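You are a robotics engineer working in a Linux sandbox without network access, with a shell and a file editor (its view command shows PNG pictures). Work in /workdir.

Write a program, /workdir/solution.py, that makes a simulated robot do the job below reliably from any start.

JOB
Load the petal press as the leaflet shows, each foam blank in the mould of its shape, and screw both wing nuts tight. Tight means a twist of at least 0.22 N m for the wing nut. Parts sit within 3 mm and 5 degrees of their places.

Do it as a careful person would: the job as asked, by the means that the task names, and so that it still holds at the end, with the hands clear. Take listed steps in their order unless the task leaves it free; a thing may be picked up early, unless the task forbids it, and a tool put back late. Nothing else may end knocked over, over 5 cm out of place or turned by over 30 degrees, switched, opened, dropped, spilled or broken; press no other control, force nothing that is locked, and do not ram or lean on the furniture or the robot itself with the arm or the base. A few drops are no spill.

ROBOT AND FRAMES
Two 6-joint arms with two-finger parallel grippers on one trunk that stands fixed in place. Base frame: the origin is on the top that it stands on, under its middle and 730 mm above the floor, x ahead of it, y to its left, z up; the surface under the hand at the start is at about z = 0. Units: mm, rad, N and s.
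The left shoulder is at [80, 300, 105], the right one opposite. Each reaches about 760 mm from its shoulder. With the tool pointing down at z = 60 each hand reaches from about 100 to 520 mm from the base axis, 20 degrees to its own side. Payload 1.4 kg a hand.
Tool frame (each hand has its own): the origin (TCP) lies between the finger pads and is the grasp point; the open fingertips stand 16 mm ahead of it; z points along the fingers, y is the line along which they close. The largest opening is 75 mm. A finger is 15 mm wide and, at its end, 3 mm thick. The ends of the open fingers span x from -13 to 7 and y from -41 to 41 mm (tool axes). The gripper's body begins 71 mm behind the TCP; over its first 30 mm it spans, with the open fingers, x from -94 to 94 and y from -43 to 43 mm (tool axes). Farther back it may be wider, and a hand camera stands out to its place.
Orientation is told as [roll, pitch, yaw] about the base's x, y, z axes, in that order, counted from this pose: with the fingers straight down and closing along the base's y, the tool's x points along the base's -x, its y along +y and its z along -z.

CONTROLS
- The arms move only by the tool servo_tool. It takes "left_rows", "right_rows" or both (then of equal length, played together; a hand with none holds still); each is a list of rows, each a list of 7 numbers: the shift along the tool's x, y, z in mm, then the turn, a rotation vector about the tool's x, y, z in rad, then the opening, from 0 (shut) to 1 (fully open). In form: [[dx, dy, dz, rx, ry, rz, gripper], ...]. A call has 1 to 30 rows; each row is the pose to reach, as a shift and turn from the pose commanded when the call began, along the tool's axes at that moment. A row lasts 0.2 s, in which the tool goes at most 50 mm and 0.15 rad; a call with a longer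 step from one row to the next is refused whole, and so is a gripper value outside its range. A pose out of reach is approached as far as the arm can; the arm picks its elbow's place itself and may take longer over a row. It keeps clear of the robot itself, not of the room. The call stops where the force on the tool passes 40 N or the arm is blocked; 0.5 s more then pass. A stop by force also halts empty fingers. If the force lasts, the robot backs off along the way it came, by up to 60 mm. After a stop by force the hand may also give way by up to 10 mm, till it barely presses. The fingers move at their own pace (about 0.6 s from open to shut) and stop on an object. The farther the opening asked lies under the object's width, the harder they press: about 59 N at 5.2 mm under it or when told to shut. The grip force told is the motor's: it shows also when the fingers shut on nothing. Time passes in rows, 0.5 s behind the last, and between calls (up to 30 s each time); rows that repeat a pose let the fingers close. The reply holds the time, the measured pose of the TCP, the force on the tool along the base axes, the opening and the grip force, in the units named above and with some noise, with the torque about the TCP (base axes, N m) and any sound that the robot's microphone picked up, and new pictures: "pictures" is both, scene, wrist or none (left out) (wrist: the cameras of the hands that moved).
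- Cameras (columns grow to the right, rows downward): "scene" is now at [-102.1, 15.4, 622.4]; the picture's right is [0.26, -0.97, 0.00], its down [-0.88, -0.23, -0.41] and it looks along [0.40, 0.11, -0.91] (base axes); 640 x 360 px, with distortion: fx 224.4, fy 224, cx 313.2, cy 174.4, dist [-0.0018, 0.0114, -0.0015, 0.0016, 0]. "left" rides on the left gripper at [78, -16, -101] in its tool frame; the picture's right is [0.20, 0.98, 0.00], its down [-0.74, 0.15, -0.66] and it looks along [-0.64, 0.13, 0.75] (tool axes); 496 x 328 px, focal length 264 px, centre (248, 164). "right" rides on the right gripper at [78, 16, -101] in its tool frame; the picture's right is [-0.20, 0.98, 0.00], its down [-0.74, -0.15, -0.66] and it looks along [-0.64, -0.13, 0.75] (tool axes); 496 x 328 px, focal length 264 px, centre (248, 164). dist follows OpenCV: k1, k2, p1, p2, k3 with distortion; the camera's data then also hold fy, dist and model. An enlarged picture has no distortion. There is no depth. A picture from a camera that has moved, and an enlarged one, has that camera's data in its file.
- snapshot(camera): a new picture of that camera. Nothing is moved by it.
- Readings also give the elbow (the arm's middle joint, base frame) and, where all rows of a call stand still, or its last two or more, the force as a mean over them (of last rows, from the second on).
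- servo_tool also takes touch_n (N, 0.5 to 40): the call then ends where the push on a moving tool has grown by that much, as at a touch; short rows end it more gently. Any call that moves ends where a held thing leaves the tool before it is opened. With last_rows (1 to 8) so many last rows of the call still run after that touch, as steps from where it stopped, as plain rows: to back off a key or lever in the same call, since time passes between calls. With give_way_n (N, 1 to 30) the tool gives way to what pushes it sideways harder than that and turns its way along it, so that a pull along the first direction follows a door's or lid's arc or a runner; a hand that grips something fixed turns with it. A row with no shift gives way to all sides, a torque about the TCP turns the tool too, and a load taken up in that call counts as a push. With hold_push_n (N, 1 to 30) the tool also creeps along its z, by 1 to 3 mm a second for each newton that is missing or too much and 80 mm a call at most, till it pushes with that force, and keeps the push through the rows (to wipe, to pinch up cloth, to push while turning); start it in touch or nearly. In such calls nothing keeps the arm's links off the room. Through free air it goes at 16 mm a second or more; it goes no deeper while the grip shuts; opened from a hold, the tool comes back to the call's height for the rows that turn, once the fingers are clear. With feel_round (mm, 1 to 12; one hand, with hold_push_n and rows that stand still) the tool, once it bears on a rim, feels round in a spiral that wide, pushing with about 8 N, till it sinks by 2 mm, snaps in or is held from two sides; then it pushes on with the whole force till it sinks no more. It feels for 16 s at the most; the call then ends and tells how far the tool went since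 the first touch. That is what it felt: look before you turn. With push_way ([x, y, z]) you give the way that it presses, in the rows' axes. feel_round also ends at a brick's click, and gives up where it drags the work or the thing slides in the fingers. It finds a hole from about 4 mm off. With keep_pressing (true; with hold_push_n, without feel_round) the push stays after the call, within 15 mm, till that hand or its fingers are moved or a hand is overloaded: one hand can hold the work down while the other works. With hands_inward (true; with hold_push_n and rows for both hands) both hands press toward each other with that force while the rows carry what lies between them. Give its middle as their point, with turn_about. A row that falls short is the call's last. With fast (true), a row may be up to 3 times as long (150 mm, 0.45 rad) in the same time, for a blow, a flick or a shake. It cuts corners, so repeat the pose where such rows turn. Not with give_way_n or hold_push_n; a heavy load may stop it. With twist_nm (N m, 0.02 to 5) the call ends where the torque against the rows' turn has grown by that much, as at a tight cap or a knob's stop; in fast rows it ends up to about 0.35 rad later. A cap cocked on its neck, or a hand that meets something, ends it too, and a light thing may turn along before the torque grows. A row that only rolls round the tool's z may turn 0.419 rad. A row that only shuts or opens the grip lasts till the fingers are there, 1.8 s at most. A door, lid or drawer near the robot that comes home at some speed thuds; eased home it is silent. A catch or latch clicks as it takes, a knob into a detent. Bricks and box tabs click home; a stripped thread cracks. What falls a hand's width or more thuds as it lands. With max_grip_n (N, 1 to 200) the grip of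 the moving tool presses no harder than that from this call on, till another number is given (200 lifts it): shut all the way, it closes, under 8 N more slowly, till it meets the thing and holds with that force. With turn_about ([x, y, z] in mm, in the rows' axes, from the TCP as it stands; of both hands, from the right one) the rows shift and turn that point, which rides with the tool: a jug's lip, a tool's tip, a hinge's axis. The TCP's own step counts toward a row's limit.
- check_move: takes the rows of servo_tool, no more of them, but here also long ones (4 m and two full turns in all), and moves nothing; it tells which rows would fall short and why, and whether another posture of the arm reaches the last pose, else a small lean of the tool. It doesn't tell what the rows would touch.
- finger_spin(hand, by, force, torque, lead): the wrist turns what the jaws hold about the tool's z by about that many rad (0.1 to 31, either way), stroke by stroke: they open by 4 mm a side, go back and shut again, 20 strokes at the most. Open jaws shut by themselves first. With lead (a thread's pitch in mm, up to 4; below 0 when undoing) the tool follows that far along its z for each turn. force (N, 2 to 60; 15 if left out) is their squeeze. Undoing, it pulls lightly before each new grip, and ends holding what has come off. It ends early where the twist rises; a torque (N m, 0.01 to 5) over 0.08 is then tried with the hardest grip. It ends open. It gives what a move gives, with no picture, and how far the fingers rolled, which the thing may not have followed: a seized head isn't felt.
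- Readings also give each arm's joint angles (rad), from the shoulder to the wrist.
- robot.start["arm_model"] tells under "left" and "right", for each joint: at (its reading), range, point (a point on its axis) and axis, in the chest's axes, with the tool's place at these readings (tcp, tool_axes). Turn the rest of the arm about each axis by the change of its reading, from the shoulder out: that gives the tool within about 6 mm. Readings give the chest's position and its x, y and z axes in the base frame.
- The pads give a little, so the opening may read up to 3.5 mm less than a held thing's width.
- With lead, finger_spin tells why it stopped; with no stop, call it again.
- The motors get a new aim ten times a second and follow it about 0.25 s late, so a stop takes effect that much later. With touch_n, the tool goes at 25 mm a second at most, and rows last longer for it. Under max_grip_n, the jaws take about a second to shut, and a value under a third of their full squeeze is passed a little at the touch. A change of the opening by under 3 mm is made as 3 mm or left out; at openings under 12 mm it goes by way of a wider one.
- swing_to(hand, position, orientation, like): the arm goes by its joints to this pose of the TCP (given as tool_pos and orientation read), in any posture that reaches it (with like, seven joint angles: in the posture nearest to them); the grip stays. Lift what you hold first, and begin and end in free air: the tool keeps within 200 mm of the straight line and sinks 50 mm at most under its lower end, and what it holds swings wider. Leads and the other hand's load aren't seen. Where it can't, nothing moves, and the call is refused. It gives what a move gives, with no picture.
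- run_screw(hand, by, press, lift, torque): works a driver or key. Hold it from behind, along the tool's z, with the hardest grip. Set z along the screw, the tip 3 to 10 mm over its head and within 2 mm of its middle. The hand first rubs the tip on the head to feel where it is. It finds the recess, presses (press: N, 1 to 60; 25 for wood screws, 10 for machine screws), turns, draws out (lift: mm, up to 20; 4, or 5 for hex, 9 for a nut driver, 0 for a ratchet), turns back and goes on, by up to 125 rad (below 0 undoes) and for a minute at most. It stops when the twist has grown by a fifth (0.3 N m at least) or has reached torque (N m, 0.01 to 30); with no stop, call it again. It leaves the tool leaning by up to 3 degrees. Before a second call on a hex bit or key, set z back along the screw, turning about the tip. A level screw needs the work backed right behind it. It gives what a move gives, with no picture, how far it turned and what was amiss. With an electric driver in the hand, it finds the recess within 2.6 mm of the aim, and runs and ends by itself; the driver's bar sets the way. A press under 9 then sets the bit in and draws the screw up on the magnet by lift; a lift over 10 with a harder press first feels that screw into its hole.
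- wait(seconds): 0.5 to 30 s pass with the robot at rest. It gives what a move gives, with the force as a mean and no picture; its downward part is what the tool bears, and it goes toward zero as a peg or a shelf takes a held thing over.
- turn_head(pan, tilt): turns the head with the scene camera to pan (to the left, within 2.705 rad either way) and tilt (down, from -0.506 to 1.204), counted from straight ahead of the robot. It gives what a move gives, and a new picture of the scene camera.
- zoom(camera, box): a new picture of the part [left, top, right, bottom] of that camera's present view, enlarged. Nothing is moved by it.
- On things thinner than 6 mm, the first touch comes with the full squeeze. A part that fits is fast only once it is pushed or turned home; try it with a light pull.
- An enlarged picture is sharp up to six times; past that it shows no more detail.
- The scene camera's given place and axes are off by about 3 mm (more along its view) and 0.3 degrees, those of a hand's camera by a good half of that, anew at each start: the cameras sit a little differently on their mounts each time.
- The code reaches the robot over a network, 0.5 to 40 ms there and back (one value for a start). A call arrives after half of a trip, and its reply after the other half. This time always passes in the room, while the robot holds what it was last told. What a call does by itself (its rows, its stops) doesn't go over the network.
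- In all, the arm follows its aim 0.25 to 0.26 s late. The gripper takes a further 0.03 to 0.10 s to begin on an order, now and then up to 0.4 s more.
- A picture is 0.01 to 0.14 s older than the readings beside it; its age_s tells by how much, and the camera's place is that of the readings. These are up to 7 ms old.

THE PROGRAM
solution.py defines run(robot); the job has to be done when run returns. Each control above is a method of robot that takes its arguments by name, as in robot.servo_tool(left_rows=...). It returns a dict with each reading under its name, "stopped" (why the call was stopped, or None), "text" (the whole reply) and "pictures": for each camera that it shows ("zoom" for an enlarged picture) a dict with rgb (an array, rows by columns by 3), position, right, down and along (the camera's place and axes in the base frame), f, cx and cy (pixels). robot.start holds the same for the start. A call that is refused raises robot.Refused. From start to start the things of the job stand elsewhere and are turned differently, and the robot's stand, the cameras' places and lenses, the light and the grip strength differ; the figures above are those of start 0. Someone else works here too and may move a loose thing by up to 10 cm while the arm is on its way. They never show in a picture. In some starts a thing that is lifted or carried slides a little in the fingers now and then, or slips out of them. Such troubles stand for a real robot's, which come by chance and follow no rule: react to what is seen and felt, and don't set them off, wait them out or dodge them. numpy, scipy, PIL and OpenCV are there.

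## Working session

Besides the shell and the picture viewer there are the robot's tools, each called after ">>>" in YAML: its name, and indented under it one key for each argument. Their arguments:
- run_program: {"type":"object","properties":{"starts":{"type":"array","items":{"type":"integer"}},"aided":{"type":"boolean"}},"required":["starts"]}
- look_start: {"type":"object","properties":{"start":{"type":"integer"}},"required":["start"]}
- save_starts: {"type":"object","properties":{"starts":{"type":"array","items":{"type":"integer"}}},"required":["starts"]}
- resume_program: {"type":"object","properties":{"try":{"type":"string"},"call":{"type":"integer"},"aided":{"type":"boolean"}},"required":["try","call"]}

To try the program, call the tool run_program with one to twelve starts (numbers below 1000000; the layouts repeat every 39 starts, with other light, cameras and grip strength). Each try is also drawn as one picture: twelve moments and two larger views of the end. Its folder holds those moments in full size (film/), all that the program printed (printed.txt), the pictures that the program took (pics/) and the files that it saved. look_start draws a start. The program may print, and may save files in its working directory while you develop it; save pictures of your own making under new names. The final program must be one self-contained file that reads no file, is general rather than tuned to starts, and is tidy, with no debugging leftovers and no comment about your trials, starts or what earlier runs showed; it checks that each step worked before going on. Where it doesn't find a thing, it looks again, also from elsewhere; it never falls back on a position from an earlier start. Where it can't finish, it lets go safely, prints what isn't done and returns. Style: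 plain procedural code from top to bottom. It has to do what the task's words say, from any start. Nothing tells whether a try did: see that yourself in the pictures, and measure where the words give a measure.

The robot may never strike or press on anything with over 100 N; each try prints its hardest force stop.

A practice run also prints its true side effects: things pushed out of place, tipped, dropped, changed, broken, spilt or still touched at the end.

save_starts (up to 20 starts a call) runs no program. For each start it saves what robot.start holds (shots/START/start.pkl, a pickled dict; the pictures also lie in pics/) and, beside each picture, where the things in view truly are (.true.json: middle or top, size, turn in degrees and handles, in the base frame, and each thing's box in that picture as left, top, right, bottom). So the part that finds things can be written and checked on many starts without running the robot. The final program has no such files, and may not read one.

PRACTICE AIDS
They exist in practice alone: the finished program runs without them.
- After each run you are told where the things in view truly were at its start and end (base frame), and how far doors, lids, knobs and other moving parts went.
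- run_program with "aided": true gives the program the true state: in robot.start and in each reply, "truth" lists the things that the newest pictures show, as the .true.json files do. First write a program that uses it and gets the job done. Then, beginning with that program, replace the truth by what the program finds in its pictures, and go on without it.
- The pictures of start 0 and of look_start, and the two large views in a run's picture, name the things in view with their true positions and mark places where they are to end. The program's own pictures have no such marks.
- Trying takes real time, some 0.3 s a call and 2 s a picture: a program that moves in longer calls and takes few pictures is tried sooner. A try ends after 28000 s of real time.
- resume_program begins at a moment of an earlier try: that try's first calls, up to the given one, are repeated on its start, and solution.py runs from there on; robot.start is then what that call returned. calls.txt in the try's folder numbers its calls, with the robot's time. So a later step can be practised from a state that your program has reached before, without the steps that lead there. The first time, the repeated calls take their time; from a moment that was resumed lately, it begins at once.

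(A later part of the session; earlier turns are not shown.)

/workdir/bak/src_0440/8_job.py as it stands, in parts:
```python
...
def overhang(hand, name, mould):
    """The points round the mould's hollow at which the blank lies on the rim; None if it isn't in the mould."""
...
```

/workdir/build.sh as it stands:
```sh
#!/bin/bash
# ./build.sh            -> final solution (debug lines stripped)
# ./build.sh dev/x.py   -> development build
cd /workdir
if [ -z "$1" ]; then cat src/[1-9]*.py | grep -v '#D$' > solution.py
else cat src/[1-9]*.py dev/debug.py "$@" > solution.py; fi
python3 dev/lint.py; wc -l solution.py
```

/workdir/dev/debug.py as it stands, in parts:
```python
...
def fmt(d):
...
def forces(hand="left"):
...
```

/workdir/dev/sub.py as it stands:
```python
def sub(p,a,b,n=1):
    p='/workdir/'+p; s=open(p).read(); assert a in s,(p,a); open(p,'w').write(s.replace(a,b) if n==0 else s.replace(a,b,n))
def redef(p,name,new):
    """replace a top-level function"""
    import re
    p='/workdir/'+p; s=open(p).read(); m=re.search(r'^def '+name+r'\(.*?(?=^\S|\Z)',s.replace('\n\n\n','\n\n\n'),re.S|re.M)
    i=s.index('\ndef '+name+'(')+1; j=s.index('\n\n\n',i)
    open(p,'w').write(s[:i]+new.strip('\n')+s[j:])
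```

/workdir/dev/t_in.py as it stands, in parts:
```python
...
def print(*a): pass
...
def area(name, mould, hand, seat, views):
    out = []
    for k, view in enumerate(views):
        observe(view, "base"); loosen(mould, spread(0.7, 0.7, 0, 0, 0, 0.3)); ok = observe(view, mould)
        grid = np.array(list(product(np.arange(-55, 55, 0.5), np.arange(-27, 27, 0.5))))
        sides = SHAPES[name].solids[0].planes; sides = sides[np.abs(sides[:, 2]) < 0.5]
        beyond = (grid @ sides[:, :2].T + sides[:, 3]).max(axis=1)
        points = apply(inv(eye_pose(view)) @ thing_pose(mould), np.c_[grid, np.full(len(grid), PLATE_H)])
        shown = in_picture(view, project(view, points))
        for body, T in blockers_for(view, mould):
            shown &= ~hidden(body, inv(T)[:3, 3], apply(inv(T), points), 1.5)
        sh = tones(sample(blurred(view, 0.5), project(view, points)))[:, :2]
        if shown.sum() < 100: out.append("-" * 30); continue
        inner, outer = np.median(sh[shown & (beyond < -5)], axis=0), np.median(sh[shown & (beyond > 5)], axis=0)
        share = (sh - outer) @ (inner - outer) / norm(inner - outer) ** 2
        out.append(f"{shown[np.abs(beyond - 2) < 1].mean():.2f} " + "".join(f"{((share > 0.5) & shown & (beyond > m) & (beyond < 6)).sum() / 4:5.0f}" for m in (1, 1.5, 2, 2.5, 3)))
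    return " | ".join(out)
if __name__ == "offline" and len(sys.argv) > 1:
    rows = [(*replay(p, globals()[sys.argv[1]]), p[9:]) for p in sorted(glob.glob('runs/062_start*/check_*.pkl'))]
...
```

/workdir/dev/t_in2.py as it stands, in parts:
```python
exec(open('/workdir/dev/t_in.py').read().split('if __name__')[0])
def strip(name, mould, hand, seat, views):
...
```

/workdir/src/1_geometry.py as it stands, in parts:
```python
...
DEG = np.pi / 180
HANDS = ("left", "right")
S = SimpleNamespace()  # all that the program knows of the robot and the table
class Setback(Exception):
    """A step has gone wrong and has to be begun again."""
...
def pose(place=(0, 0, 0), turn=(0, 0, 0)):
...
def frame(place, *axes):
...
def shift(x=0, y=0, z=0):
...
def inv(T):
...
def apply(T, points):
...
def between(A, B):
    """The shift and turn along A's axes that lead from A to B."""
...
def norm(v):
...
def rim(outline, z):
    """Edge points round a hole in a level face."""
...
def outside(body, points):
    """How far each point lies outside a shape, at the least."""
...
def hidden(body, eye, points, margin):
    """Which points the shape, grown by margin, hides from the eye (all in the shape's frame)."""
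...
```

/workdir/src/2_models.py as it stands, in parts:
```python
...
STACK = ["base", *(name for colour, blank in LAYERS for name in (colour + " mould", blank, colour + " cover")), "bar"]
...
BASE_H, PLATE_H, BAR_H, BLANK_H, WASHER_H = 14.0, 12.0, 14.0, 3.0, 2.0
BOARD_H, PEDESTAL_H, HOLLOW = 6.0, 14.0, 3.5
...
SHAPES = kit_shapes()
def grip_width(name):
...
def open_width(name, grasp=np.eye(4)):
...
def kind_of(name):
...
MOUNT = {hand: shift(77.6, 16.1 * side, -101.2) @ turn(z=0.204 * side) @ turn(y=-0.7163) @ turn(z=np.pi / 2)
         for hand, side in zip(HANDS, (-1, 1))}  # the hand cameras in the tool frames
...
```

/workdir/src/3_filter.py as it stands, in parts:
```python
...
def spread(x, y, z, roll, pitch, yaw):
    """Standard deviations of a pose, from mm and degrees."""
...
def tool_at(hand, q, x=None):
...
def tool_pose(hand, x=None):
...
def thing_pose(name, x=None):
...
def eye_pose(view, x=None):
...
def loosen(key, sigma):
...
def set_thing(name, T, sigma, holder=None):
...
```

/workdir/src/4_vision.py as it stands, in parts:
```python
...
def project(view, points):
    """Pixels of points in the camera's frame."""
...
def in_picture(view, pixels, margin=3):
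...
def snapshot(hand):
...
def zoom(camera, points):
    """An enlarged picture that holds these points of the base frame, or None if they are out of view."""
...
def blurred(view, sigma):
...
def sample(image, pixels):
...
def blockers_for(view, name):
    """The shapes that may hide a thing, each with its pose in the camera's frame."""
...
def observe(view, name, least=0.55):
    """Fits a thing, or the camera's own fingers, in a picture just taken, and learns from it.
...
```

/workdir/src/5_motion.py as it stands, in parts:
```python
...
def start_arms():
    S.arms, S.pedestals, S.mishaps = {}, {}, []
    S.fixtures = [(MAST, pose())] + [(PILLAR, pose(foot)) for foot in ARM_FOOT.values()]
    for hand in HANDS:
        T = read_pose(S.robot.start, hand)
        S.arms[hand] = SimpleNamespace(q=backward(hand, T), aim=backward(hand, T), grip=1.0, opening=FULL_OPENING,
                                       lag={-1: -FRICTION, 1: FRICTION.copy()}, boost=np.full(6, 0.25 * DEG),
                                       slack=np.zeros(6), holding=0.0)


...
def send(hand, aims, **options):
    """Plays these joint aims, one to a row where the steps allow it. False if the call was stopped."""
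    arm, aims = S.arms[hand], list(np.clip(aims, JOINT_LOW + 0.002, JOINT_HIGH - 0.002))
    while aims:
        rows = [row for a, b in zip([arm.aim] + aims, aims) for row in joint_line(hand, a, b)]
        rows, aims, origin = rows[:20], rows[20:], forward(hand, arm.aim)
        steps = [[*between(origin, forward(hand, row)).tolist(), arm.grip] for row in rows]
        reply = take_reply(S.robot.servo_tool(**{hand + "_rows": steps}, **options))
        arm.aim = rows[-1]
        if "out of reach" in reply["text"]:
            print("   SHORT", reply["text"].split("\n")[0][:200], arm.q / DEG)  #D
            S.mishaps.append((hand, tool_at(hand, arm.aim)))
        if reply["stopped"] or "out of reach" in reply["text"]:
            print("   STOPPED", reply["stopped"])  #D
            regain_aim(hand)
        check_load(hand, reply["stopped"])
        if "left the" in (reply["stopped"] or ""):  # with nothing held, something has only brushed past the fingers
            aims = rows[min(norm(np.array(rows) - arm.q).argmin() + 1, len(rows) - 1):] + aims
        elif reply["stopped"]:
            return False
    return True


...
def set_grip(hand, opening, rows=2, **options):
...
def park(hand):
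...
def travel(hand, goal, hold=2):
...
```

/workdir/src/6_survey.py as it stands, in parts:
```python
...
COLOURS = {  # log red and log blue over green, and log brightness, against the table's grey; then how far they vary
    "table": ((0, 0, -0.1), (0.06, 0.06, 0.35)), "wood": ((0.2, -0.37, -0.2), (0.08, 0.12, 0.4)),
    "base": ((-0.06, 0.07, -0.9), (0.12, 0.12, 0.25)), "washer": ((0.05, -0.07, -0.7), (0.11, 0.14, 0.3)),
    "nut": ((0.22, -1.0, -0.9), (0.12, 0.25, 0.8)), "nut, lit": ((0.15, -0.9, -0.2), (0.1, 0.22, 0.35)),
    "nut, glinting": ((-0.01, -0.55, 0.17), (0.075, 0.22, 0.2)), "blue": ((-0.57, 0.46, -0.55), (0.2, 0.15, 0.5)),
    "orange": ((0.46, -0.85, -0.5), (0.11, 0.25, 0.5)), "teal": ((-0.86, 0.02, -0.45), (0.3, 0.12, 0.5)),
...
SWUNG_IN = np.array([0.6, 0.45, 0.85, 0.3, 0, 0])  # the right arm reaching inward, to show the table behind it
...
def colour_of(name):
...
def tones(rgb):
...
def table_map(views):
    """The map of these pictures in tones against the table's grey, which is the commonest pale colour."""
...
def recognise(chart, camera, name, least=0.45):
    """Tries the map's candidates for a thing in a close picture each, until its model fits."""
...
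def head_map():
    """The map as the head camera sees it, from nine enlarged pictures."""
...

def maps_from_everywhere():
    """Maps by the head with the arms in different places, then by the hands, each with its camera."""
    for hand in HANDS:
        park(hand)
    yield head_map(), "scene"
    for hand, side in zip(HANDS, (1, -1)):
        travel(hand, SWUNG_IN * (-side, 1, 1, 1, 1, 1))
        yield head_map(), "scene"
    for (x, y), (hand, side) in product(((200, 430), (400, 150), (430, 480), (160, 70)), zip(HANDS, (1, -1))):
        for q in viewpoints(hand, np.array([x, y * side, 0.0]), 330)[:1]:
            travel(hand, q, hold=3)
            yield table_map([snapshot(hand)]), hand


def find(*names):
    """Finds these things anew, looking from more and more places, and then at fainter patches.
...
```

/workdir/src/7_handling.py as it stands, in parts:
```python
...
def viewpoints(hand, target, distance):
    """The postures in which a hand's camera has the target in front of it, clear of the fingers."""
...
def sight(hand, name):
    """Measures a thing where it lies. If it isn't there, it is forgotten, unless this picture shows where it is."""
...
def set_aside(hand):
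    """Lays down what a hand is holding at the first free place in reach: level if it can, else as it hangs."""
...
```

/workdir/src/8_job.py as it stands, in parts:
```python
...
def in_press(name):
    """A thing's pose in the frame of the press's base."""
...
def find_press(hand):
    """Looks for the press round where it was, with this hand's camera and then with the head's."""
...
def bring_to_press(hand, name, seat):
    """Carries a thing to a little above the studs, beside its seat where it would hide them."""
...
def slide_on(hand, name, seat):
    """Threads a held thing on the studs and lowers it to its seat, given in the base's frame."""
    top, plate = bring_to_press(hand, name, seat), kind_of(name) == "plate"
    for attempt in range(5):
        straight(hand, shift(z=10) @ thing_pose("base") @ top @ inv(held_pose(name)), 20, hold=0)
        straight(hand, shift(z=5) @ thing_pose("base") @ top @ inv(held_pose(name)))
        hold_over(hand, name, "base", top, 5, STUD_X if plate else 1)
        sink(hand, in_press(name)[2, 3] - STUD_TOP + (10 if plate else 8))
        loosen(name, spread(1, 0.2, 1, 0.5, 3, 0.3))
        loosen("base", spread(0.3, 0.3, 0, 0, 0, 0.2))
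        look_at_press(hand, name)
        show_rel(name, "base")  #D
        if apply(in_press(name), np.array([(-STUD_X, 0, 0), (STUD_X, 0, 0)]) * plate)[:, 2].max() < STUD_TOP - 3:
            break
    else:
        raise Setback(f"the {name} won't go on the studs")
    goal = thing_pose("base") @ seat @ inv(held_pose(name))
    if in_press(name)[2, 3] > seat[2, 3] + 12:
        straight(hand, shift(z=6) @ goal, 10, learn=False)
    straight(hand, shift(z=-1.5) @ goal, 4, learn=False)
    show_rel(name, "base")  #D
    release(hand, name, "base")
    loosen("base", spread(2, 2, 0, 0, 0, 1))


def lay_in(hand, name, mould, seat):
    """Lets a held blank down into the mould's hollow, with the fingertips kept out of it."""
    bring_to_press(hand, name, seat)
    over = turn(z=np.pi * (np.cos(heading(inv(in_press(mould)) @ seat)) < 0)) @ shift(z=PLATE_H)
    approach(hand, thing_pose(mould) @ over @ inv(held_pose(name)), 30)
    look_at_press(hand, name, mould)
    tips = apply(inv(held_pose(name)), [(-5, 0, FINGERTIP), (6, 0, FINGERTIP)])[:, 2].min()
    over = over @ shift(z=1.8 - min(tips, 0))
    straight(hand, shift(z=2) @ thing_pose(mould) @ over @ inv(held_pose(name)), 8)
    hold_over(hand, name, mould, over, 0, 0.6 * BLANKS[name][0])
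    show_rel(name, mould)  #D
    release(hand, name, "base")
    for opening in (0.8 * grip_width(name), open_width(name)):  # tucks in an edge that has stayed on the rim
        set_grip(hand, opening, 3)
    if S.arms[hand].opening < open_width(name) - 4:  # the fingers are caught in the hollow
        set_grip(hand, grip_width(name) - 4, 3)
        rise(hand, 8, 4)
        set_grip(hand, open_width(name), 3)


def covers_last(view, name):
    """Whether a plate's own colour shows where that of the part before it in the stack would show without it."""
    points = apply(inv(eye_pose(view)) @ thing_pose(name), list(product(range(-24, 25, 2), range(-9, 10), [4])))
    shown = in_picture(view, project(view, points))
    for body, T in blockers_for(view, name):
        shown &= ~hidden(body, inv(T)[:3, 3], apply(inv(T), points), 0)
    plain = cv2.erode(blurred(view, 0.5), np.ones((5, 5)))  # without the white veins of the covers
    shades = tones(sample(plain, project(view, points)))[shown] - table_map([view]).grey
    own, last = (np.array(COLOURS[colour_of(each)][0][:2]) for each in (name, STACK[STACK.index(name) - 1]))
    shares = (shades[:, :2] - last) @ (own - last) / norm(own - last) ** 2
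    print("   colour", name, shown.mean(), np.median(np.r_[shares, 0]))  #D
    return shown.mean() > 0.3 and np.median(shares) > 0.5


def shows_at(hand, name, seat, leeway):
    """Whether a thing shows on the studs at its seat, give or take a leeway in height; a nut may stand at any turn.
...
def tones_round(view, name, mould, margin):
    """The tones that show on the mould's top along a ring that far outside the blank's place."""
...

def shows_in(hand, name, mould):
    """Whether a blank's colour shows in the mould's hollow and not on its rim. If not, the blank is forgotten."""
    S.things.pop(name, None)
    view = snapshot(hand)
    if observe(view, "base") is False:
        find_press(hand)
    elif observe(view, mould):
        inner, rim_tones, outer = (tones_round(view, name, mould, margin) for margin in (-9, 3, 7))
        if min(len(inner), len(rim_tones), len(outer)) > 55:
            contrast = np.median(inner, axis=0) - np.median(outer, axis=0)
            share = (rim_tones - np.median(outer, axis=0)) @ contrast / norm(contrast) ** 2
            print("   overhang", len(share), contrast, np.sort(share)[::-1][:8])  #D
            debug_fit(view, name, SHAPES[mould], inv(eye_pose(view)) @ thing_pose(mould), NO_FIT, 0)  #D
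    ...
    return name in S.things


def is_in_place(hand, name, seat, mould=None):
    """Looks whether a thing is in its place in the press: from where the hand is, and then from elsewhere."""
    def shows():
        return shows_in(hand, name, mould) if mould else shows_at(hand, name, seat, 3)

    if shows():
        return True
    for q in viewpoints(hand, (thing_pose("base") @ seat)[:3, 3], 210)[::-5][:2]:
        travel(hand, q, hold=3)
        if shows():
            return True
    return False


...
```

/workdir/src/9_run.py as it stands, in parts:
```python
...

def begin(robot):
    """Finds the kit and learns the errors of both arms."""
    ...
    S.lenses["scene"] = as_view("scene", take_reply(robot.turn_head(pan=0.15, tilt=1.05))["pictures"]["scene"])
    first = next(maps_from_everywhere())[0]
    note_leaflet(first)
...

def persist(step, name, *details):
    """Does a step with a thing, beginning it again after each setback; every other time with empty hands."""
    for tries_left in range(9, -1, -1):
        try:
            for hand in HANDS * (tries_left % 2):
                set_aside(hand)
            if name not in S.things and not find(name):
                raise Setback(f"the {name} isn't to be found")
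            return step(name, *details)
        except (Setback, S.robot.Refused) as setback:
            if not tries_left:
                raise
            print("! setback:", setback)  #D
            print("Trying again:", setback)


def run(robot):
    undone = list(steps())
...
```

View /workdir/pics/a.png

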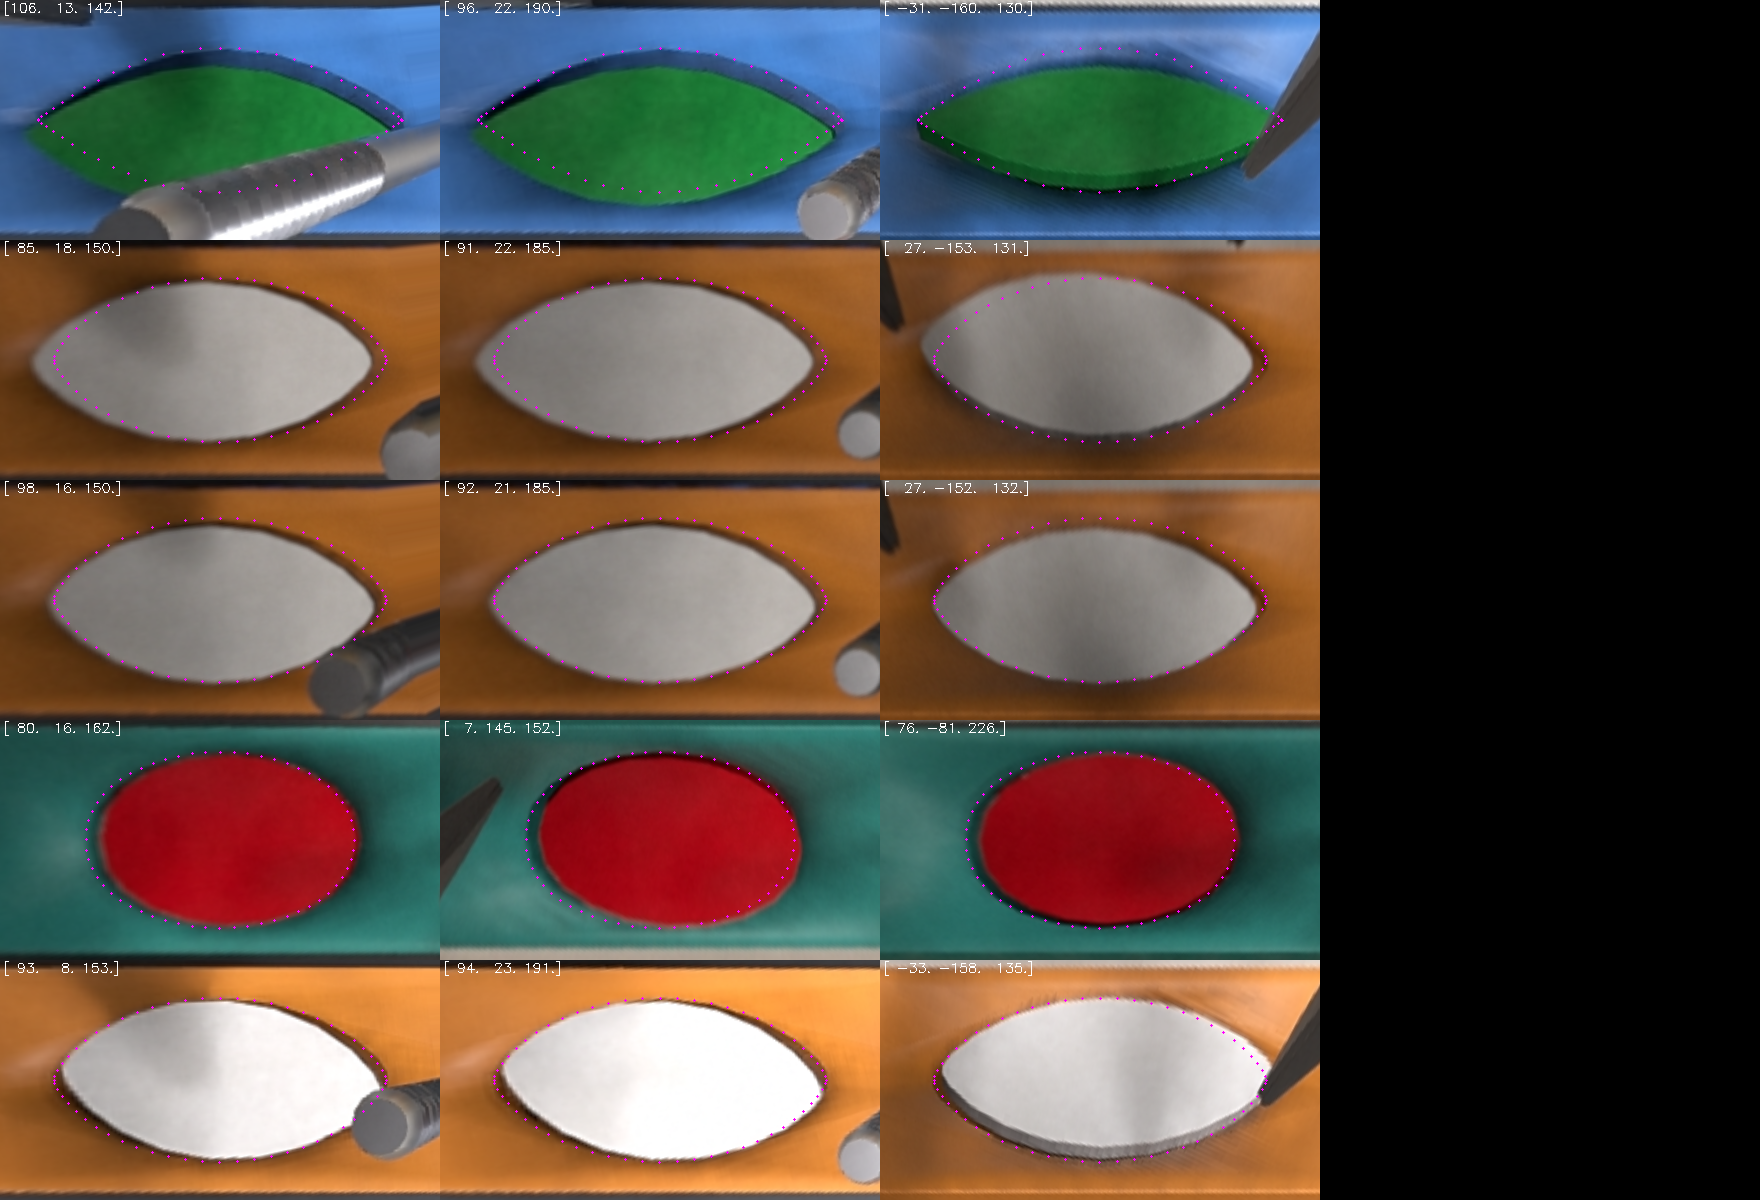

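```bash
cd /workdir && python3 - <<'EOF'
exec(open('/workdir/dev/sub.py').read())
sub('dev/t_in.py','if __name__ ==','''def multi2(name, mould, hand, seat, views, share=False):
    out = []
    for k, view in enumerate(views):
        observe(view, "base"); loosen(mould, spread(0.7, 0.7, 0, 0, 0, 0.3)) if k == 0 else None; ok = observe(view, mould)
        if k == 0:
            set_thing(name, in_press(mould) @ shift(z=PLATE_H - HOLLOW / 2), spread(2, 2, 2, 4, 3, 4), "base")
        if share and ok:
            inner, outer = (np.median(tones_round(view, name, mould, margin), axis=0) for margin in (-9, 7))
            sh = (tones(blurred(view, 0.5))[..., :2] - outer) @ (inner - outer) / norm(inner - outer) ** 2
            view.rgb, view.blurred = np.repeat(np.clip((sh - 0.2) / 0.6, 0, 1)[..., None] * 100, 3, axis=2), {}
        ok = ok and observe(view, name, 0.4)
        D = inv(thing_pose(mould)) @ thing_pose(name)
        z = apply(D, SHAPES[name].corners[SHAPES[name].corners[:, 2] < 1])[:, 2]
        out.append(f"{'+' if ok else '-'} z {D[2,3]:5.1f} top {z.max():5.1f}")
    return " | ".join(out[::-1]) + f"  {fmt(between(pose(), D))}"
def multi3(*a): return multi2(*a, share=True)
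if __name__ ==''')
EOF
(python3 dev/t_in.py multi2 2>&1 | grep -v Warn > /tmp/m2.txt) & python3 dev/t_in.py multi3 2>&1 | grep -v Warn > /tmp/m3.txt; wait
for f in /tmp/m2.txt /tmp/m3.txt; do echo $f; for n in leaf lily tulip; do for c in 0 1; do echo -n "$c $n z: "; grep "^$c $n" $f | awk '{print $5}' | sort -n | tr '\n' ' '; echo -n " top: "; grep "^$c $n" $f | awk '{print $7}' | sort -n | tr '\n' ' '; echo; done; done; done
```

```text
/tmp/m2.txt
0 leaf z: 9.6 10.1 10.1 10.2 10.3 10.4 10.4 10.5 10.6 11.1 12.0 12.1 12.5 12.8  top: 11.5 11.8 12.1 12.2 12.3 12.4 12.4 12.7 12.7 12.7 12.8 13.5 14.2 15.1 
1 leaf z: 8.5 8.6 8.6 8.7 8.8 8.8 8.8 9.3 9.4 9.5 9.7 9.9  top: 8.9 9.1 9.2 9.4 9.5 9.5 9.8 10.6 10.6 10.7 11.2 11.4 
0 lily z: 10.1 10.1 10.2 10.3 10.4 10.5 10.6 10.6 10.7 12.1 12.3 12.4  top: 11.9 11.9 12.0 12.0 12.1 12.2 12.2 12.2 12.4 12.5 12.7 12.7 
1 lily z: 8.3 8.7 8.7 8.7 8.8 8.9 8.9 8.9 8.9 8.9 9.0 9.1  top: 8.3 8.7 8.8 8.8 8.8 8.9 8.9 9.0 9.0 9.0 9.2 9.6 
0 tulip z: 9.8 10.6 10.7 10.7 11.2 11.3 11.4 11.9 11.9 12.1  top: 11.3 11.9 12.0 12.3 12.3 12.3 12.4 13.1 13.6 14.0 
1 tulip z: 8.3 8.6 8.6 8.7 8.7 8.7 8.8 8.8 8.9 8.9 9.0 9.0 9.1 9.2 9.4  top: 8.6 8.7 8.7 8.9 8.9 8.9 8.9 9.1 9.1 9.1 9.2 9.3 9.3 9.6 10.0 
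/tmp/m3.txt
0 leaf z:  top: 
1 leaf z:  top: 
0 lily z:  top: 
1 lily z:  top: 
0 tulip z:  top: 
1 tulip z:  top: 
```

```bash
cd /workdir && tail -3 /tmp/m3.txt; sed -i 's/\[..., None\] \* 100, 3, axis=2), {}/[..., None] * 100, 3, axis=2).astype(np.float32), {}/; s/        if share and ok:/        if share and ok and len(tones_round(view, name, mould, -9)):/' dev/t_in.py; cat > dev/t_sum.sh <<'EOF'
for f in "$@"; do echo $f; for n in leaf lily tulip; do for c in 0 1; do echo -n "$c $n z: "; grep "^$c $n" $f | awk '{print $5}' | sort -n | tr '\n' ' '; echo -n " top: "; grep "^$c $n" $f | awk '{print $7}' | sort -n | tr '\n' ' '; echo; done; done; done
EOF
python3 dev/t_in.py multi3 2>&1 | grep -v Warn > /tmp/m3.txt; bash dev/t_sum.sh /tmp/m3.txt; grep '^1 leaf' /tmp/m2.txt
```

```text
  File "<string>", line 647, in fit
  File "<string>", line 605, in likely_starts
ZeroDivisionError: integer division or modulo by zero
/tmp/m3.txt
0 leaf z: 9.6 10.1 10.1 10.2 10.3 10.4 10.4 10.5 10.6 11.1 12.0 12.1 12.5 12.8  top: 11.5 11.8 12.1 12.2 12.3 12.4 12.4 12.7 12.7 12.7 12.8 13.5 14.2 15.1 
1 leaf z: 8.5 8.6 8.6 8.7 8.8 8.8 8.8 9.3 9.4 9.5 9.7 9.9  top: 8.9 9.1 9.2 9.4 9.5 9.5 9.8 10.6 10.6 10.7 11.2 11.4 
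0 lily z: 10.1 10.1 10.2 10.3 10.4 10.5 10.6 10.6 10.7 12.1 12.3 12.4  top: 11.9 11.9 12.0 12.0 12.1 12.2 12.2 12.2 12.4 12.5 12.7 12.7 
1 lily z: 8.3 8.7 8.7 8.7 8.8 8.9 8.9 8.9 8.9 8.9 9.0 9.1  top: 8.3 8.7 8.8 8.8 8.8 8.9 8.9 9.0 9.0 9.0 9.2 9.6 
0 tulip z: 9.8 10.6 10.6 10.7 10.7 11.2 11.3 11.4 11.9 12.1  top: 10.8 11.3 12.0 12.3 12.3 12.3 12.4 13.1 13.6 14.0 
1 tulip z: 8.3 8.6 8.6 8.7 8.7 8.7 8.8 8.8 8.9 8.9 9.0 9.0 9.1 9.2 9.4  top: 8.6 8.7 8.7 8.9 8.9 8.9 8.9 9.1 9.1 9.1 9.2 9.3 9.3 9.6 10.0 
1 leaf  + z   8.5 top   9.8 | + z   9.8 top  11.3 | + z   9.8 top  11.1  [ 0.06  0.91  8.5  -0.22  1.73  0.27] start101
1 leaf  + z   8.6 top   9.1 | + z   9.6 top  10.2 | - z  10.2 top  10.2  [-0.79 -0.27  8.62 -0.92 -0.67  0.21] start109
1 leaf  + z   8.6 top   9.4 | + z   9.3 top   9.9 | + z   9.4 top  10.7  [ 1.22  0.72  8.64  0.73  0.97 -0.95] start103
1 leaf  + z   8.7 top   9.5 | + z   9.6 top  10.7 | + z  10.0 top  11.3  [-0.1   0.62  8.72 -0.55  0.96  0.91] start100
1 leaf  + z   8.8 top   8.9 | + z   9.3 top   9.4 | + z   9.4 top  10.6  [ 0.69  0.64  8.77 -0.31 -0.08  0.02] start98
1 leaf  + z   8.8 top   9.2 | + z   9.5 top   9.9 | + z  10.6 top  10.8  [-0.45  0.01  8.75 -1.24  0.47 -1.97] start105
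1 leaf  + z   8.8 top   9.5 | + z  10.4 top  10.9 | + z   9.9 top  10.2  [ 0.13  0.35  8.76  1.03  0.96 -1.88] start102
1 leaf  + z   9.3 top  10.6 | + z   9.9 top  11.5 | + z  10.9 top  12.3  [ 1.8   0.08  9.3  -1.66  1.73 -1.68] start104
1 leaf  + z   9.4 top  10.6 | + z  10.1 top  12.1 | + z  10.2 top  12.0  [ 0.15 -0.99  9.41  2.79 -1.37  1.51] start106
1 leaf  + z   9.5 top  11.2 | + z   9.9 top  12.0 | - z  10.3 top  10.3  [ 1.53 -0.76  9.45 -0.09  2.24  0.9 ] start107
1 leaf  + z   9.7 top  10.7 | + z  11.2 top  12.7 | + z  10.1 top  11.4  [ 0.31  0.03  9.71  3.   -0.85  1.45] start108
1 leaf  + z   9.9 top  11.4 | + z  12.0 top  14.1 | + z  10.5 top  12.1  [ 0.85  0.15  9.94 -4.48  1.13  1.15] start99
```

```bash
cd /workdir && sed -i 's/    for body, T in blockers_for(view, mould):/    for body, T in blockers_for(view, name):/' src/8_job.py && python3 dev/t_in.py multi3 2>&1 | grep -v Warn > /tmp/m3.txt; bash dev/t_sum.sh /tmp/m3.txt; grep '^1 leaf' /tmp/m3.txt
```

```text
/tmp/m3.txt
0 leaf z: 10.1 10.2 10.2 10.5 10.5 10.6 10.7 10.8 10.9 10.9 11.6 11.8 11.9 12.0  top: 11.5 12.0 12.0 12.1 12.2 12.2 12.3 12.3 12.5 12.6 12.8 13.6 13.7 14.3 
1 leaf z: 8.5 8.6 8.6 8.6 8.6 8.7 8.7 8.7 8.9 8.9 9.2 9.6  top: 8.7 8.8 8.8 8.9 8.9 9.1 9.4 9.5 9.6 10.0 10.0 10.7 
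0 lily z: 10.3 10.4 10.6 10.6 11.1 11.1 11.2 11.3 11.5 12.4 12.6 12.9  top: 12.1 12.2 12.5 12.5 12.5 12.5 12.5 12.6 12.7 12.8 13.1 13.2 
1 lily z: 8.6 8.8 9.0 9.1 9.1 9.3 9.3 9.5 9.7 9.7 9.9 10.1  top: 8.9 9.0 9.2 9.4 9.7 9.7 9.8 9.9 10.1 10.4 10.7 10.8 
0 tulip z: 9.6 10.6 10.6 11.0 11.0 11.0 11.3 11.8 11.8 12.0  top: 10.9 12.0 12.1 12.1 12.2 12.4 12.9 13.3 13.4 13.8 
1 tulip z: 7.9 8.4 8.4 8.6 8.6 8.6 8.6 8.7 8.7 8.7 8.7 8.9 8.9 9.0 9.1  top: 8.5 8.5 8.8 8.8 8.9 8.9 9.0 9.0 9.0 9.2 9.2 9.2 9.4 9.4 9.7 
1 leaf  + z   8.5 top  10.0 | + z  10.2 top  11.6 | + z  10.0 top  11.1  [-0.17  0.38  8.53  0.08  1.87  0.66] start101
1 leaf  + z   8.6 top   8.8 | + z   9.7 top   9.8 | + z  10.4 top  10.8  [-0.53  0.15  8.61 -0.29  0.24  1.6 ] start100
1 leaf  + z   8.6 top   8.9 | + z   9.9 top  10.2 | - z  10.2 top  10.2  [-0.15 -0.04  8.62  0.17  0.4   0.14] start109
1 leaf  + z   8.6 top   8.9 | + z  10.2 top  10.4 | + z   9.5 top   9.8  [ 1.06 -0.5   8.64 -0.89  0.1   2.56] start99
1 leaf  + z   8.6 top   9.5 | + z   9.8 top  10.5 | + z  10.3 top  10.7  [ 0.7  -0.55  8.59 -0.2  -1.2   1.81] start106
1 leaf  + z   8.7 top   8.7 | + z   9.2 top   9.3 | + z   9.3 top   9.7  [ 0.99 -0.23  8.67 -0.16  0.02  1.3 ] start108
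1 leaf  + z   8.7 top   8.8 | + z   9.2 top   9.2 | + z   9.5 top  10.3  [1.07 0.06 8.72 0.14 0.08 0.62] start98
1 leaf  + z   8.7 top   9.1 | + z   9.1 top   9.3 | + z  10.4 top  10.5  [-0.53 -0.29  8.67 -0.59  0.54 -1.07] start105
1 leaf  + z   8.9 top   9.4 | + z   9.5 top   9.7 | + z   9.8 top  10.5  [1.24 0.24 8.86 0.24 0.76 0.37] start103
1 leaf  + z   8.9 top   9.6 | + z   9.7 top  10.9 | + z  10.4 top  12.0  [ 1.19 -0.35  8.94 -0.91  0.85 -0.79] start104
1 leaf  + z   9.2 top  10.0 | + z  10.2 top  12.0 | - z  10.3 top  10.3  [ 2.31 -0.59  9.15 -2.02  1.06  0.86] start107
1 leaf  + z   9.6 top  10.7 | + z  11.2 top  12.4 | + z  10.2 top  10.6  [ 1.26 -0.03  9.57 -2.77  1.4  -1.07] start102
```

```bash
cd /workdir && cp -r src bak/src_1215 && cat dev/sub.py && python3 - <<'EOF'
exec(open('/workdir/dev/sub.py').read())
p='src/8_job.py'
sub(p,'''    for opening in (0.8 * grip_width(name), open_width(name)):  # tucks in an edge that has stayed on the rim
        set_grip(hand, opening, 3)
''','')
redef(p,'covers_last','''def tones_at(view, image, name, points):
    """The tones of a picture at these points of the base frame, and which of them no other thing hides."""
    points = apply(inv(eye_pose(view)), points)
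    shown = in_picture(view, project(view, points))
    for body, T in blockers_for(view, name):
        shown &= ~hidden(body, inv(T)[:3, 3], apply(inv(T), points), 1.5)
    return tones(sample(image, project(view, points)))[:, :2], shown


def covers_last(view, name):
    """Whether a plate's own colour shows where that of the part before it in the stack would show without it."""
    plain = cv2.erode(blurred(view, 0.5), np.ones((5, 5)))  # without the white veins of the covers
    shades, shown = tones_at(view, plain, name, apply(thing_pose(name), list(product(range(-24, 25, 2), range(-9, 10), [4]))))
    own, last = (np.array(COLOURS[colour_of(each)][0][:2]) for each in (name, STACK[STACK.index(name) - 1]))
    shares = (shades[shown] - table_map([view]).grey[:2] - last) @ (own - last) / norm(own - last) ** 2
    print("   colour", name, shown.mean(), np.median(np.r_[shares, 0]))  #D
    return shown.mean() > 0.3 and np.median(shares) > 0.5
''')
redef(p,'tones_round','''def overhang(view, name, mould, margin):
    """The area of the mould's top on which a blank's colour shows more than a margin outside its place.
    Infinite if the colour doesn't show in the hollow, None if too much is hidden."""
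    grid = np.array(list(product(np.arange(-55, 55, 0.5), np.arange(-27, 27, 0.5), [PLATE_H])))
    beyond = outside(SHAPES[name], grid - (0, 0, PLATE_H - BLANK_H / 2))
    shades, shown = tones_at(view, blurred(view, 0.5), name, apply(thing_pose(mould), grid))
    band = (beyond > margin) & (beyond < 6)
    if shown[band].mean() < 0.5:
        return None
    inner, outer = (np.median(shades[shown & part], axis=0) for part in (beyond < -1, beyond > 5))
    shares = (shades[shown & band] - outer) @ (inner - outer) / max(norm(inner - outer), 0.4) ** 2
    print(f"   overhang {name} shown {shown[band].mean():.2f} contrast {norm(inner - outer):.2f} margin {margin:.2f} area {(shares > 0.5).sum() / 4}")  #D
    return (shares > 0.5).sum() / 4 if norm(inner - outer) > 0.4 else np.inf
''')
redef(p,'shows_in','''def lies_in(hand, name, mould):
    """Looks from where the hand is and from both sides whether a blank lies in its hollow and not on the rim.
    If not, the blank is forgotten. Blur is given more room each time that a blank has had to be seen to."""
    S.things.pop(name, None)
    loosen(mould, spread(0.7, 0.7, 0, 0, 0, 0.3))
    areas, target = [], apply(thing_pose(mould), (0, 0, PLATE_H))
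    postures = sorted(viewpoints(hand, target, 200) + viewpoints(hand, target, 240),
                      key=lambda q: (tool_at(hand, q) @ MOUNT[hand])[:3, 2] @ thing_pose(mould)[:3, 1])
    for q in [None] + postures[:1] + postures[-1:]:
        if q is not None:
            travel(hand, q, hold=3)
        view = zoom(hand, apply(thing_pose(mould), 1.1 * SHAPES[mould].points)) or snapshot(hand)
        if observe(view, "base") is False:
            find_press(hand)
        elif observe(view, mould):
            area = overhang(view, name, mould, min(2 + 0.15 * S.rejected.count(name), 3))
            areas += [] if area is None else [area]
        if max(areas, default=0) > 12:
            break
    if len(areas) < min(2, len(postures) + 1) or max(areas) > 12:
        S.rejected.append(name)
        return False
    set_thing(name, in_press(mould) @ shift(z=PLATE_H - HOLLOW), spread(0.6, 0.6, 0.5, 0.1, 0.1, 1), "base")
    return True
''')
redef(p,'is_in_place','''def is_in_place(hand, name, seat, mould=None):
    """Looks whether a thing is in its place in the press: from where the hand is, and then from elsewhere."""
    if mould:
        return lies_in(hand, name, mould)
    if shows_at(hand, name, seat, 3):
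        return True
    for q in viewpoints(hand, (thing_pose("base") @ seat)[:3, 3], 210)[::-5][:2]:
        travel(hand, q, hold=3)
        if shows_at(hand, name, seat, 3):
            return True
    return False
''')
sub('src/5_motion.py','S.arms, S.pedestals, S.mishaps = {}, {}, []','S.arms, S.pedestals, S.mishaps, S.rejected = {}, {}, [], []')
sub('dev/t_in.py','if __name__ ==','''def new(name, mould, hand, seat, views):
    out = []
    loosen(mould, spread(0.7, 0.7, 0, 0, 0, 0.3))
    for view in views:
        observe(view, "base")
        out.append(overhang(view, name, mould, 2) if observe(view, mould) else None)
    return f"{max([a for a in out if a is not None]):6.1f} {sum(a is not None for a in out)}"
if __name__ ==''')
EOF
python3 dev/t_in.py new 2>&1 | awk '{printf "%s %s %s/%s, ", $1,$2,$3,$4}'; cat dev/t_col.py | head -30
```

```text
def sub(p,a,b,n=1):
    p='/workdir/'+p; s=open(p).read(); assert a in s,(p,a); open(p,'w').write(s.replace(a,b) if n==0 else s.replace(a,b,n))
def redef(p,name,new):
    """replace a top-level function"""
    import re
    p='/workdir/'+p; s=open(p).read(); m=re.search(r'^def '+name+r'\(.*?(?=^\S|\Z)',s.replace('\n\n\n','\n\n\n'),re.S|re.M)
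    i=s.index('\ndef '+name+'(')+1; j=s.index('\n\n\n',i)
    open(p,'w').write(s[:i]+new.strip('\n')+s[j:])
0 leaf 47.0/3, 0 leaf 55.2/3, 0 leaf 57.5/3, 0 leaf 59.5/3, 0 leaf 71.2/3, 0 leaf 79.8/2, 0 leaf 87.2/3, 0 leaf 110.0/3, 0 leaf 119.0/3, 0 leaf 171.2/3, 0 leaf 212.5/3, 0 leaf 227.2/3, 0 leaf 252.8/3, 0 leaf 384.5/3, 0 lily 48.2/3, 0 lily 119.0/3, 0 lily 124.5/3, 0 lily 126.2/3, 0 lily 128.8/3, 0 lily 140.0/3, 0 lily 141.5/2, 0 lily 177.5/3, 0 lily 193.2/3, 0 lily 201.8/3, 0 lily 257.0/3, 0 lily 299.5/3, 0 tulip 21.0/3, 0 tulip 82.8/3, 0 tulip 106.8/3, 0 tulip 112.2/3, 0 tulip 125.5/3, 0 tulip 148.8/3, 0 tulip 150.2/3, 0 tulip 208.5/3, 0 tulip 283.8/3, 0 tulip 293.0/3, 1 leaf 0.0/2, 1 leaf 0.0/3, 1 leaf 0.0/3, 1 leaf 0.2/3, 1 leaf 0.2/3, 1 leaf 0.5/3, 1 leaf 0.5/3, 1 leaf 0.5/3, 1 leaf 1.0/3, 1 leaf 1.2/3, 1 leaf 1.5/3, 1 leaf 3.5/2, 1 lily 0.0/3, 1 lily 0.0/3, 1 lily 0.0/3, 1 lily 1.2/3, 1 lily 1.8/3, 1 lily 2.0/3, 1 lily 2.8/3, 1 lily 2.8/3, 1 lily 6.2/3, 1 lily 8.8/3, 1 lily 10.8/3, 1 lily 35.8/3, 1 tulip 0.0/2, 1 tulip 0.0/3, 1 tulip 0.0/3, 1 tulip 0.0/3, 1 tulip 0.0/3, 1 tulip 0.0/3, 1 tulip 0.0/3, 1 tulip 0.0/3, 1 tulip 0.0/3, 1 tulip 0.0/3, 1 tulip 0.0/3, 1 tulip 0.0/3, 1 tulip 0.0/3, 1 tulip 0.0/3, 1 tulip 0.0/3, exec(open('/workdir/dev/off.py').read())
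import os,builtins
L=[]
def print(*a): L.append(a)
order=[s[0] for s in steps()]; seats={s[0]:s[1] for s in steps()}
bad=0;n=0
for pre in sys.argv[1:]:
  for d in sorted(glob.glob(f'/workdir/runs/{pre}*')):
    calls=[l.split() for l in open(d+'/calls.txt')]; shots=[c for c in calls if c[3] in('zoom','snapshot','turn_head')]
    files=sorted(glob.glob(d+'/pics/*.png'),key=lambda f:int(os.path.basename(f).split('_')[0])); files=[f for f in files if not os.path.basename(f).startswith('000')]
    for a,b in zip(order[:10],order[1:]):
        f=f'{d}/{b.replace(" ","_")}.pkl'
        if not os.path.exists(f): continue
        st=pickle.load(open(f,'rb'))[0]; vars(S).update(st)
        k=max(i for i,c in enumerate(shots) if float(c[1])<=S.reply['time_s']+0.25 and c[3]=='snapshot'); v=load_view(files[k])
        if kind_of(a)=='plate':
            L.clear(); r=covers_last(v,a); n+=1
            if not r: builtins.print(d[-11:],'MISS',a,os.path.basename(files[k]),L)
            else: builtins.print('ok',a.replace(' ','-'),L[0][2],L[0][3])
        if kind_of(b)=='plate':
            set_thing(b,seats[b],spread(1,1,1,1,1,1),'base'); L.clear()
            if covers_last(v,b): builtins.print(d[-11:],'FALSE',b,os.path.basename(files[k]),L)
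            elif L[0][2]>0.3: builtins.print('ok','not-'+b.replace(' ','-'),L[0][2],L[0][3])
builtins.print(n)
```

```bash
cd /workdir && sed -i 's/if max(areas, default=0) > 12:/if max(areas, default=0) > 15:/; s/or max(areas) > 12:/or max(areas) > 15:/' src/8_job.py && ls runs | awk -F_ '{print $1}' | uniq -c | tail -12 | tr '\n' ' '; python3 dev/t_col.py 058 059 2>&1 | awk '$1=="ok"{k=($2 ~ /^not/); if(!(k in lo)||$4<lo[k])lo[k]=$4; if(!(k in hi)||$4>hi[k])hi[k]=$4; if(!(k in sh)||$3<sh[k])sh[k]=$3; n[k]++; next}{print} END{for(k in n)print k,n[k],lo[k],hi[k],sh[k]}' | tail; grep -n "stopped" runs/060_start25/calls.txt | head -5; cat runs/060_start25/printed.txt
```

```text
      1 051       4 052      12 053       1 054       1 055       1 056      12 057      12 058       1 059      12 060      12 061      12 062 058_start79 MISS orange mould 242_left.png [('   colour', 'orange mould', np.float64(0.14947368421052631), np.float64(1.093046222078229))]
058_start93 MISS orange mould 323_left.png [('   colour', 'orange mould', np.float64(0.1957894736842105), np.float64(1.127196632257502))]
058_start94 MISS orange mould 306_left.png [('   colour', 'orange mould', np.float64(0.0), np.float64(0.0))]
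84
0 81 0.6239799741769916 1.2403919333470652 0.4463157894736842
1 72 -0.3520176932095585 0.3109958050177558 0.5157894736842106
Trying again: the right arm was stopped on its way
Trying again: the right arm was stopped on its way
Trying again: the right arm was stopped on its way
Trying again: the right arm was stopped on its way
The press is loaded and both wing nuts are tight.
```

```bash
cd /workdir && python3 - <<'EOF'
exec(open('/workdir/dev/sub.py').read())
p='src/6_survey.py'
redef(p,'maps_from_everywhere','''def head_maps():
    """Maps by the head, with the arms in different places; each with its camera."""
    for hand in HANDS:
        park(hand)
    yield head_map(), "scene"
    for hand, side in zip(HANDS, (1, -1)):
        travel(hand, SWUNG_IN * (-side, 1, 1, 1, 1, 1))
        yield head_map(), "scene"


def hand_maps():
    """Maps by the hands, each of one part of the table and with its camera."""
    for (x, y), (hand, side) in product(((200, 430), (400, 150), (430, 480), (160, 70)), zip(HANDS, (1, -1))):
        for q in viewpoints(hand, np.array([x, y * side, 0.0]), 330)[:1]:
            travel(hand, q, hold=3)
            yield table_map([snapshot(hand)]), hand
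''')
redef(p,'find','''def find(*names, hands_first=False):
    """Finds these things anew, looking from more and more places, and then at fainter patches.
    False if one stays missing."""
    for name in names:
        S.things.pop(name, None)
    sources = (hand_maps, head_maps) if hands_first else (head_maps, hand_maps)
    for least, maps in product((0.45, 0.25), sources) if names else ():
        for chart, camera in maps():
            for name in names:
                if name not in S.things:
                    recognise(chart, camera, name, least)
            if all(name in S.things for name in names):
                return True
    return not names
''')
p='src/9_run.py'
sub(p,'next(maps_from_everywhere())[0]','next(head_maps())[0]')
redef(p,'persist','''def persist(step, name, *details):
    """Does a step with a thing, beginning it again after each setback. Every other try begins with empty hands,
    and the later ones of these with a new search, as something else may have been taken for the thing."""
    for attempt in range(TRIES):
        try:
            for hand in HANDS if attempt % 2 == 0 else ():
                set_aside(hand)
            doubt = attempt % 2 == 0 and attempt > 3
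            if (name not in S.things or doubt and not S.things[name].holder) and not find(name, hands_first=doubt):
                raise Setback(f"the {name} isn't to be found")
            return step(name, *details)
        except (Setback, S.robot.Refused) as setback:
            if attempt == TRIES - 1:
                raise
            print("! setback:", setback)  #D
            print("Trying again:", setback)
''')
sub(p,'def begin(robot):','TRIES = 12  # for each step\n\n\ndef begin(robot):')
p='src/8_job.py'
sub(p,'''    """Threads a held thing on the studs and lowers it to its seat, given in the base's frame."""
    top, plate = bring_to_press(hand, name, seat), kind_of(name) == "plate"
    for attempt in range(5):
''','''    """Threads a held thing on the studs and lowers it to its seat, given in the base's frame.
    After two misses it is aimed a little nearer or farther, as the camera is least sure along its line of sight."""
    above, plate = bring_to_press(hand, name, seat), kind_of(name) == "plate"
    line = (above - inv(thing_pose("base")) @ tool_pose(hand) @ MOUNT[hand])[:3, 3] * (1, 1, 0)
    for offset in (0, 0, 1, -1, 2, -2):
        top = pose(offset * (0.7 if plate else 1.5) * line / norm(line)) @ above
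''')
EOF
grep -n "maps_from_everywhere" -r src dev/*.py | cut -c1-100; cat dev/r0.py | head -50; ./build.sh dev/r0.py
```

```text
def checkpoint(tag):
    state = {k: v for k, v in vars(S).items() if k not in ("robot",)}
    state["reply"] = {k: v for k, v in S.reply.items() if k != "pictures"}
    pickle.dump((state, vars(DBG)), open(f"{tag}.pkl", "wb"))
    print("CHECKPOINT", tag, "time", S.reply["time_s"], "call", getattr(S.robot, "count", 0))


class Counter:
    def __init__(self, robot, count=0):
        self._r, self.count, self.Refused, self.start = robot, count, robot.Refused, robot.start
    def __getattr__(self, name):
        f = getattr(self._r, name)
        def call(**k):
            self.count += 1
            r = f(**k)
            for line in r["text"].split("\n"):
                if "sound" in line or "heard" in line: print("   SOUND", line)
            if name == "snapshot":
                for t in r.get("truth") or []:
                    key = (t["name"], tuple(t["centre"]), t["yaw"], t["tilt"])
                    if key not in DBG.truth and DBG.truth.get("on"): print("   TRUTH", *key)
                    DBG.truth[key] = 1
            return r
        return call


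real_run, real_begin = run, begin


def begin(robot):
    real_begin(robot)
    DBG.truth["on"] = 1
    for hand in HANDS: show_state(hand)


def run(robot):
    try:
        real_run(Counter(robot))
    except Exception as e:
        import traceback
        print(traceback.format_exc())
        print("! CRASH", traceback.extract_tb(e.__traceback__)[-1][1:3], repr(e)[:150])
2257 solution.py
```

```bash
cd /workdir && python3 - <<'EOF'
exec(open('/workdir/dev/sub.py').read())
sub('src/5_motion.py','''print("   STOPPED", reply["stopped"])  #D''','''print("   STOPPED", reply["stopped"], hand, forces(hand), arm.q / DEG, rows[0] / DEG, rows[-1] / DEG)  #D''')
EOF
./build.sh dev/r0.py
```

```text
2257 solution.py
```

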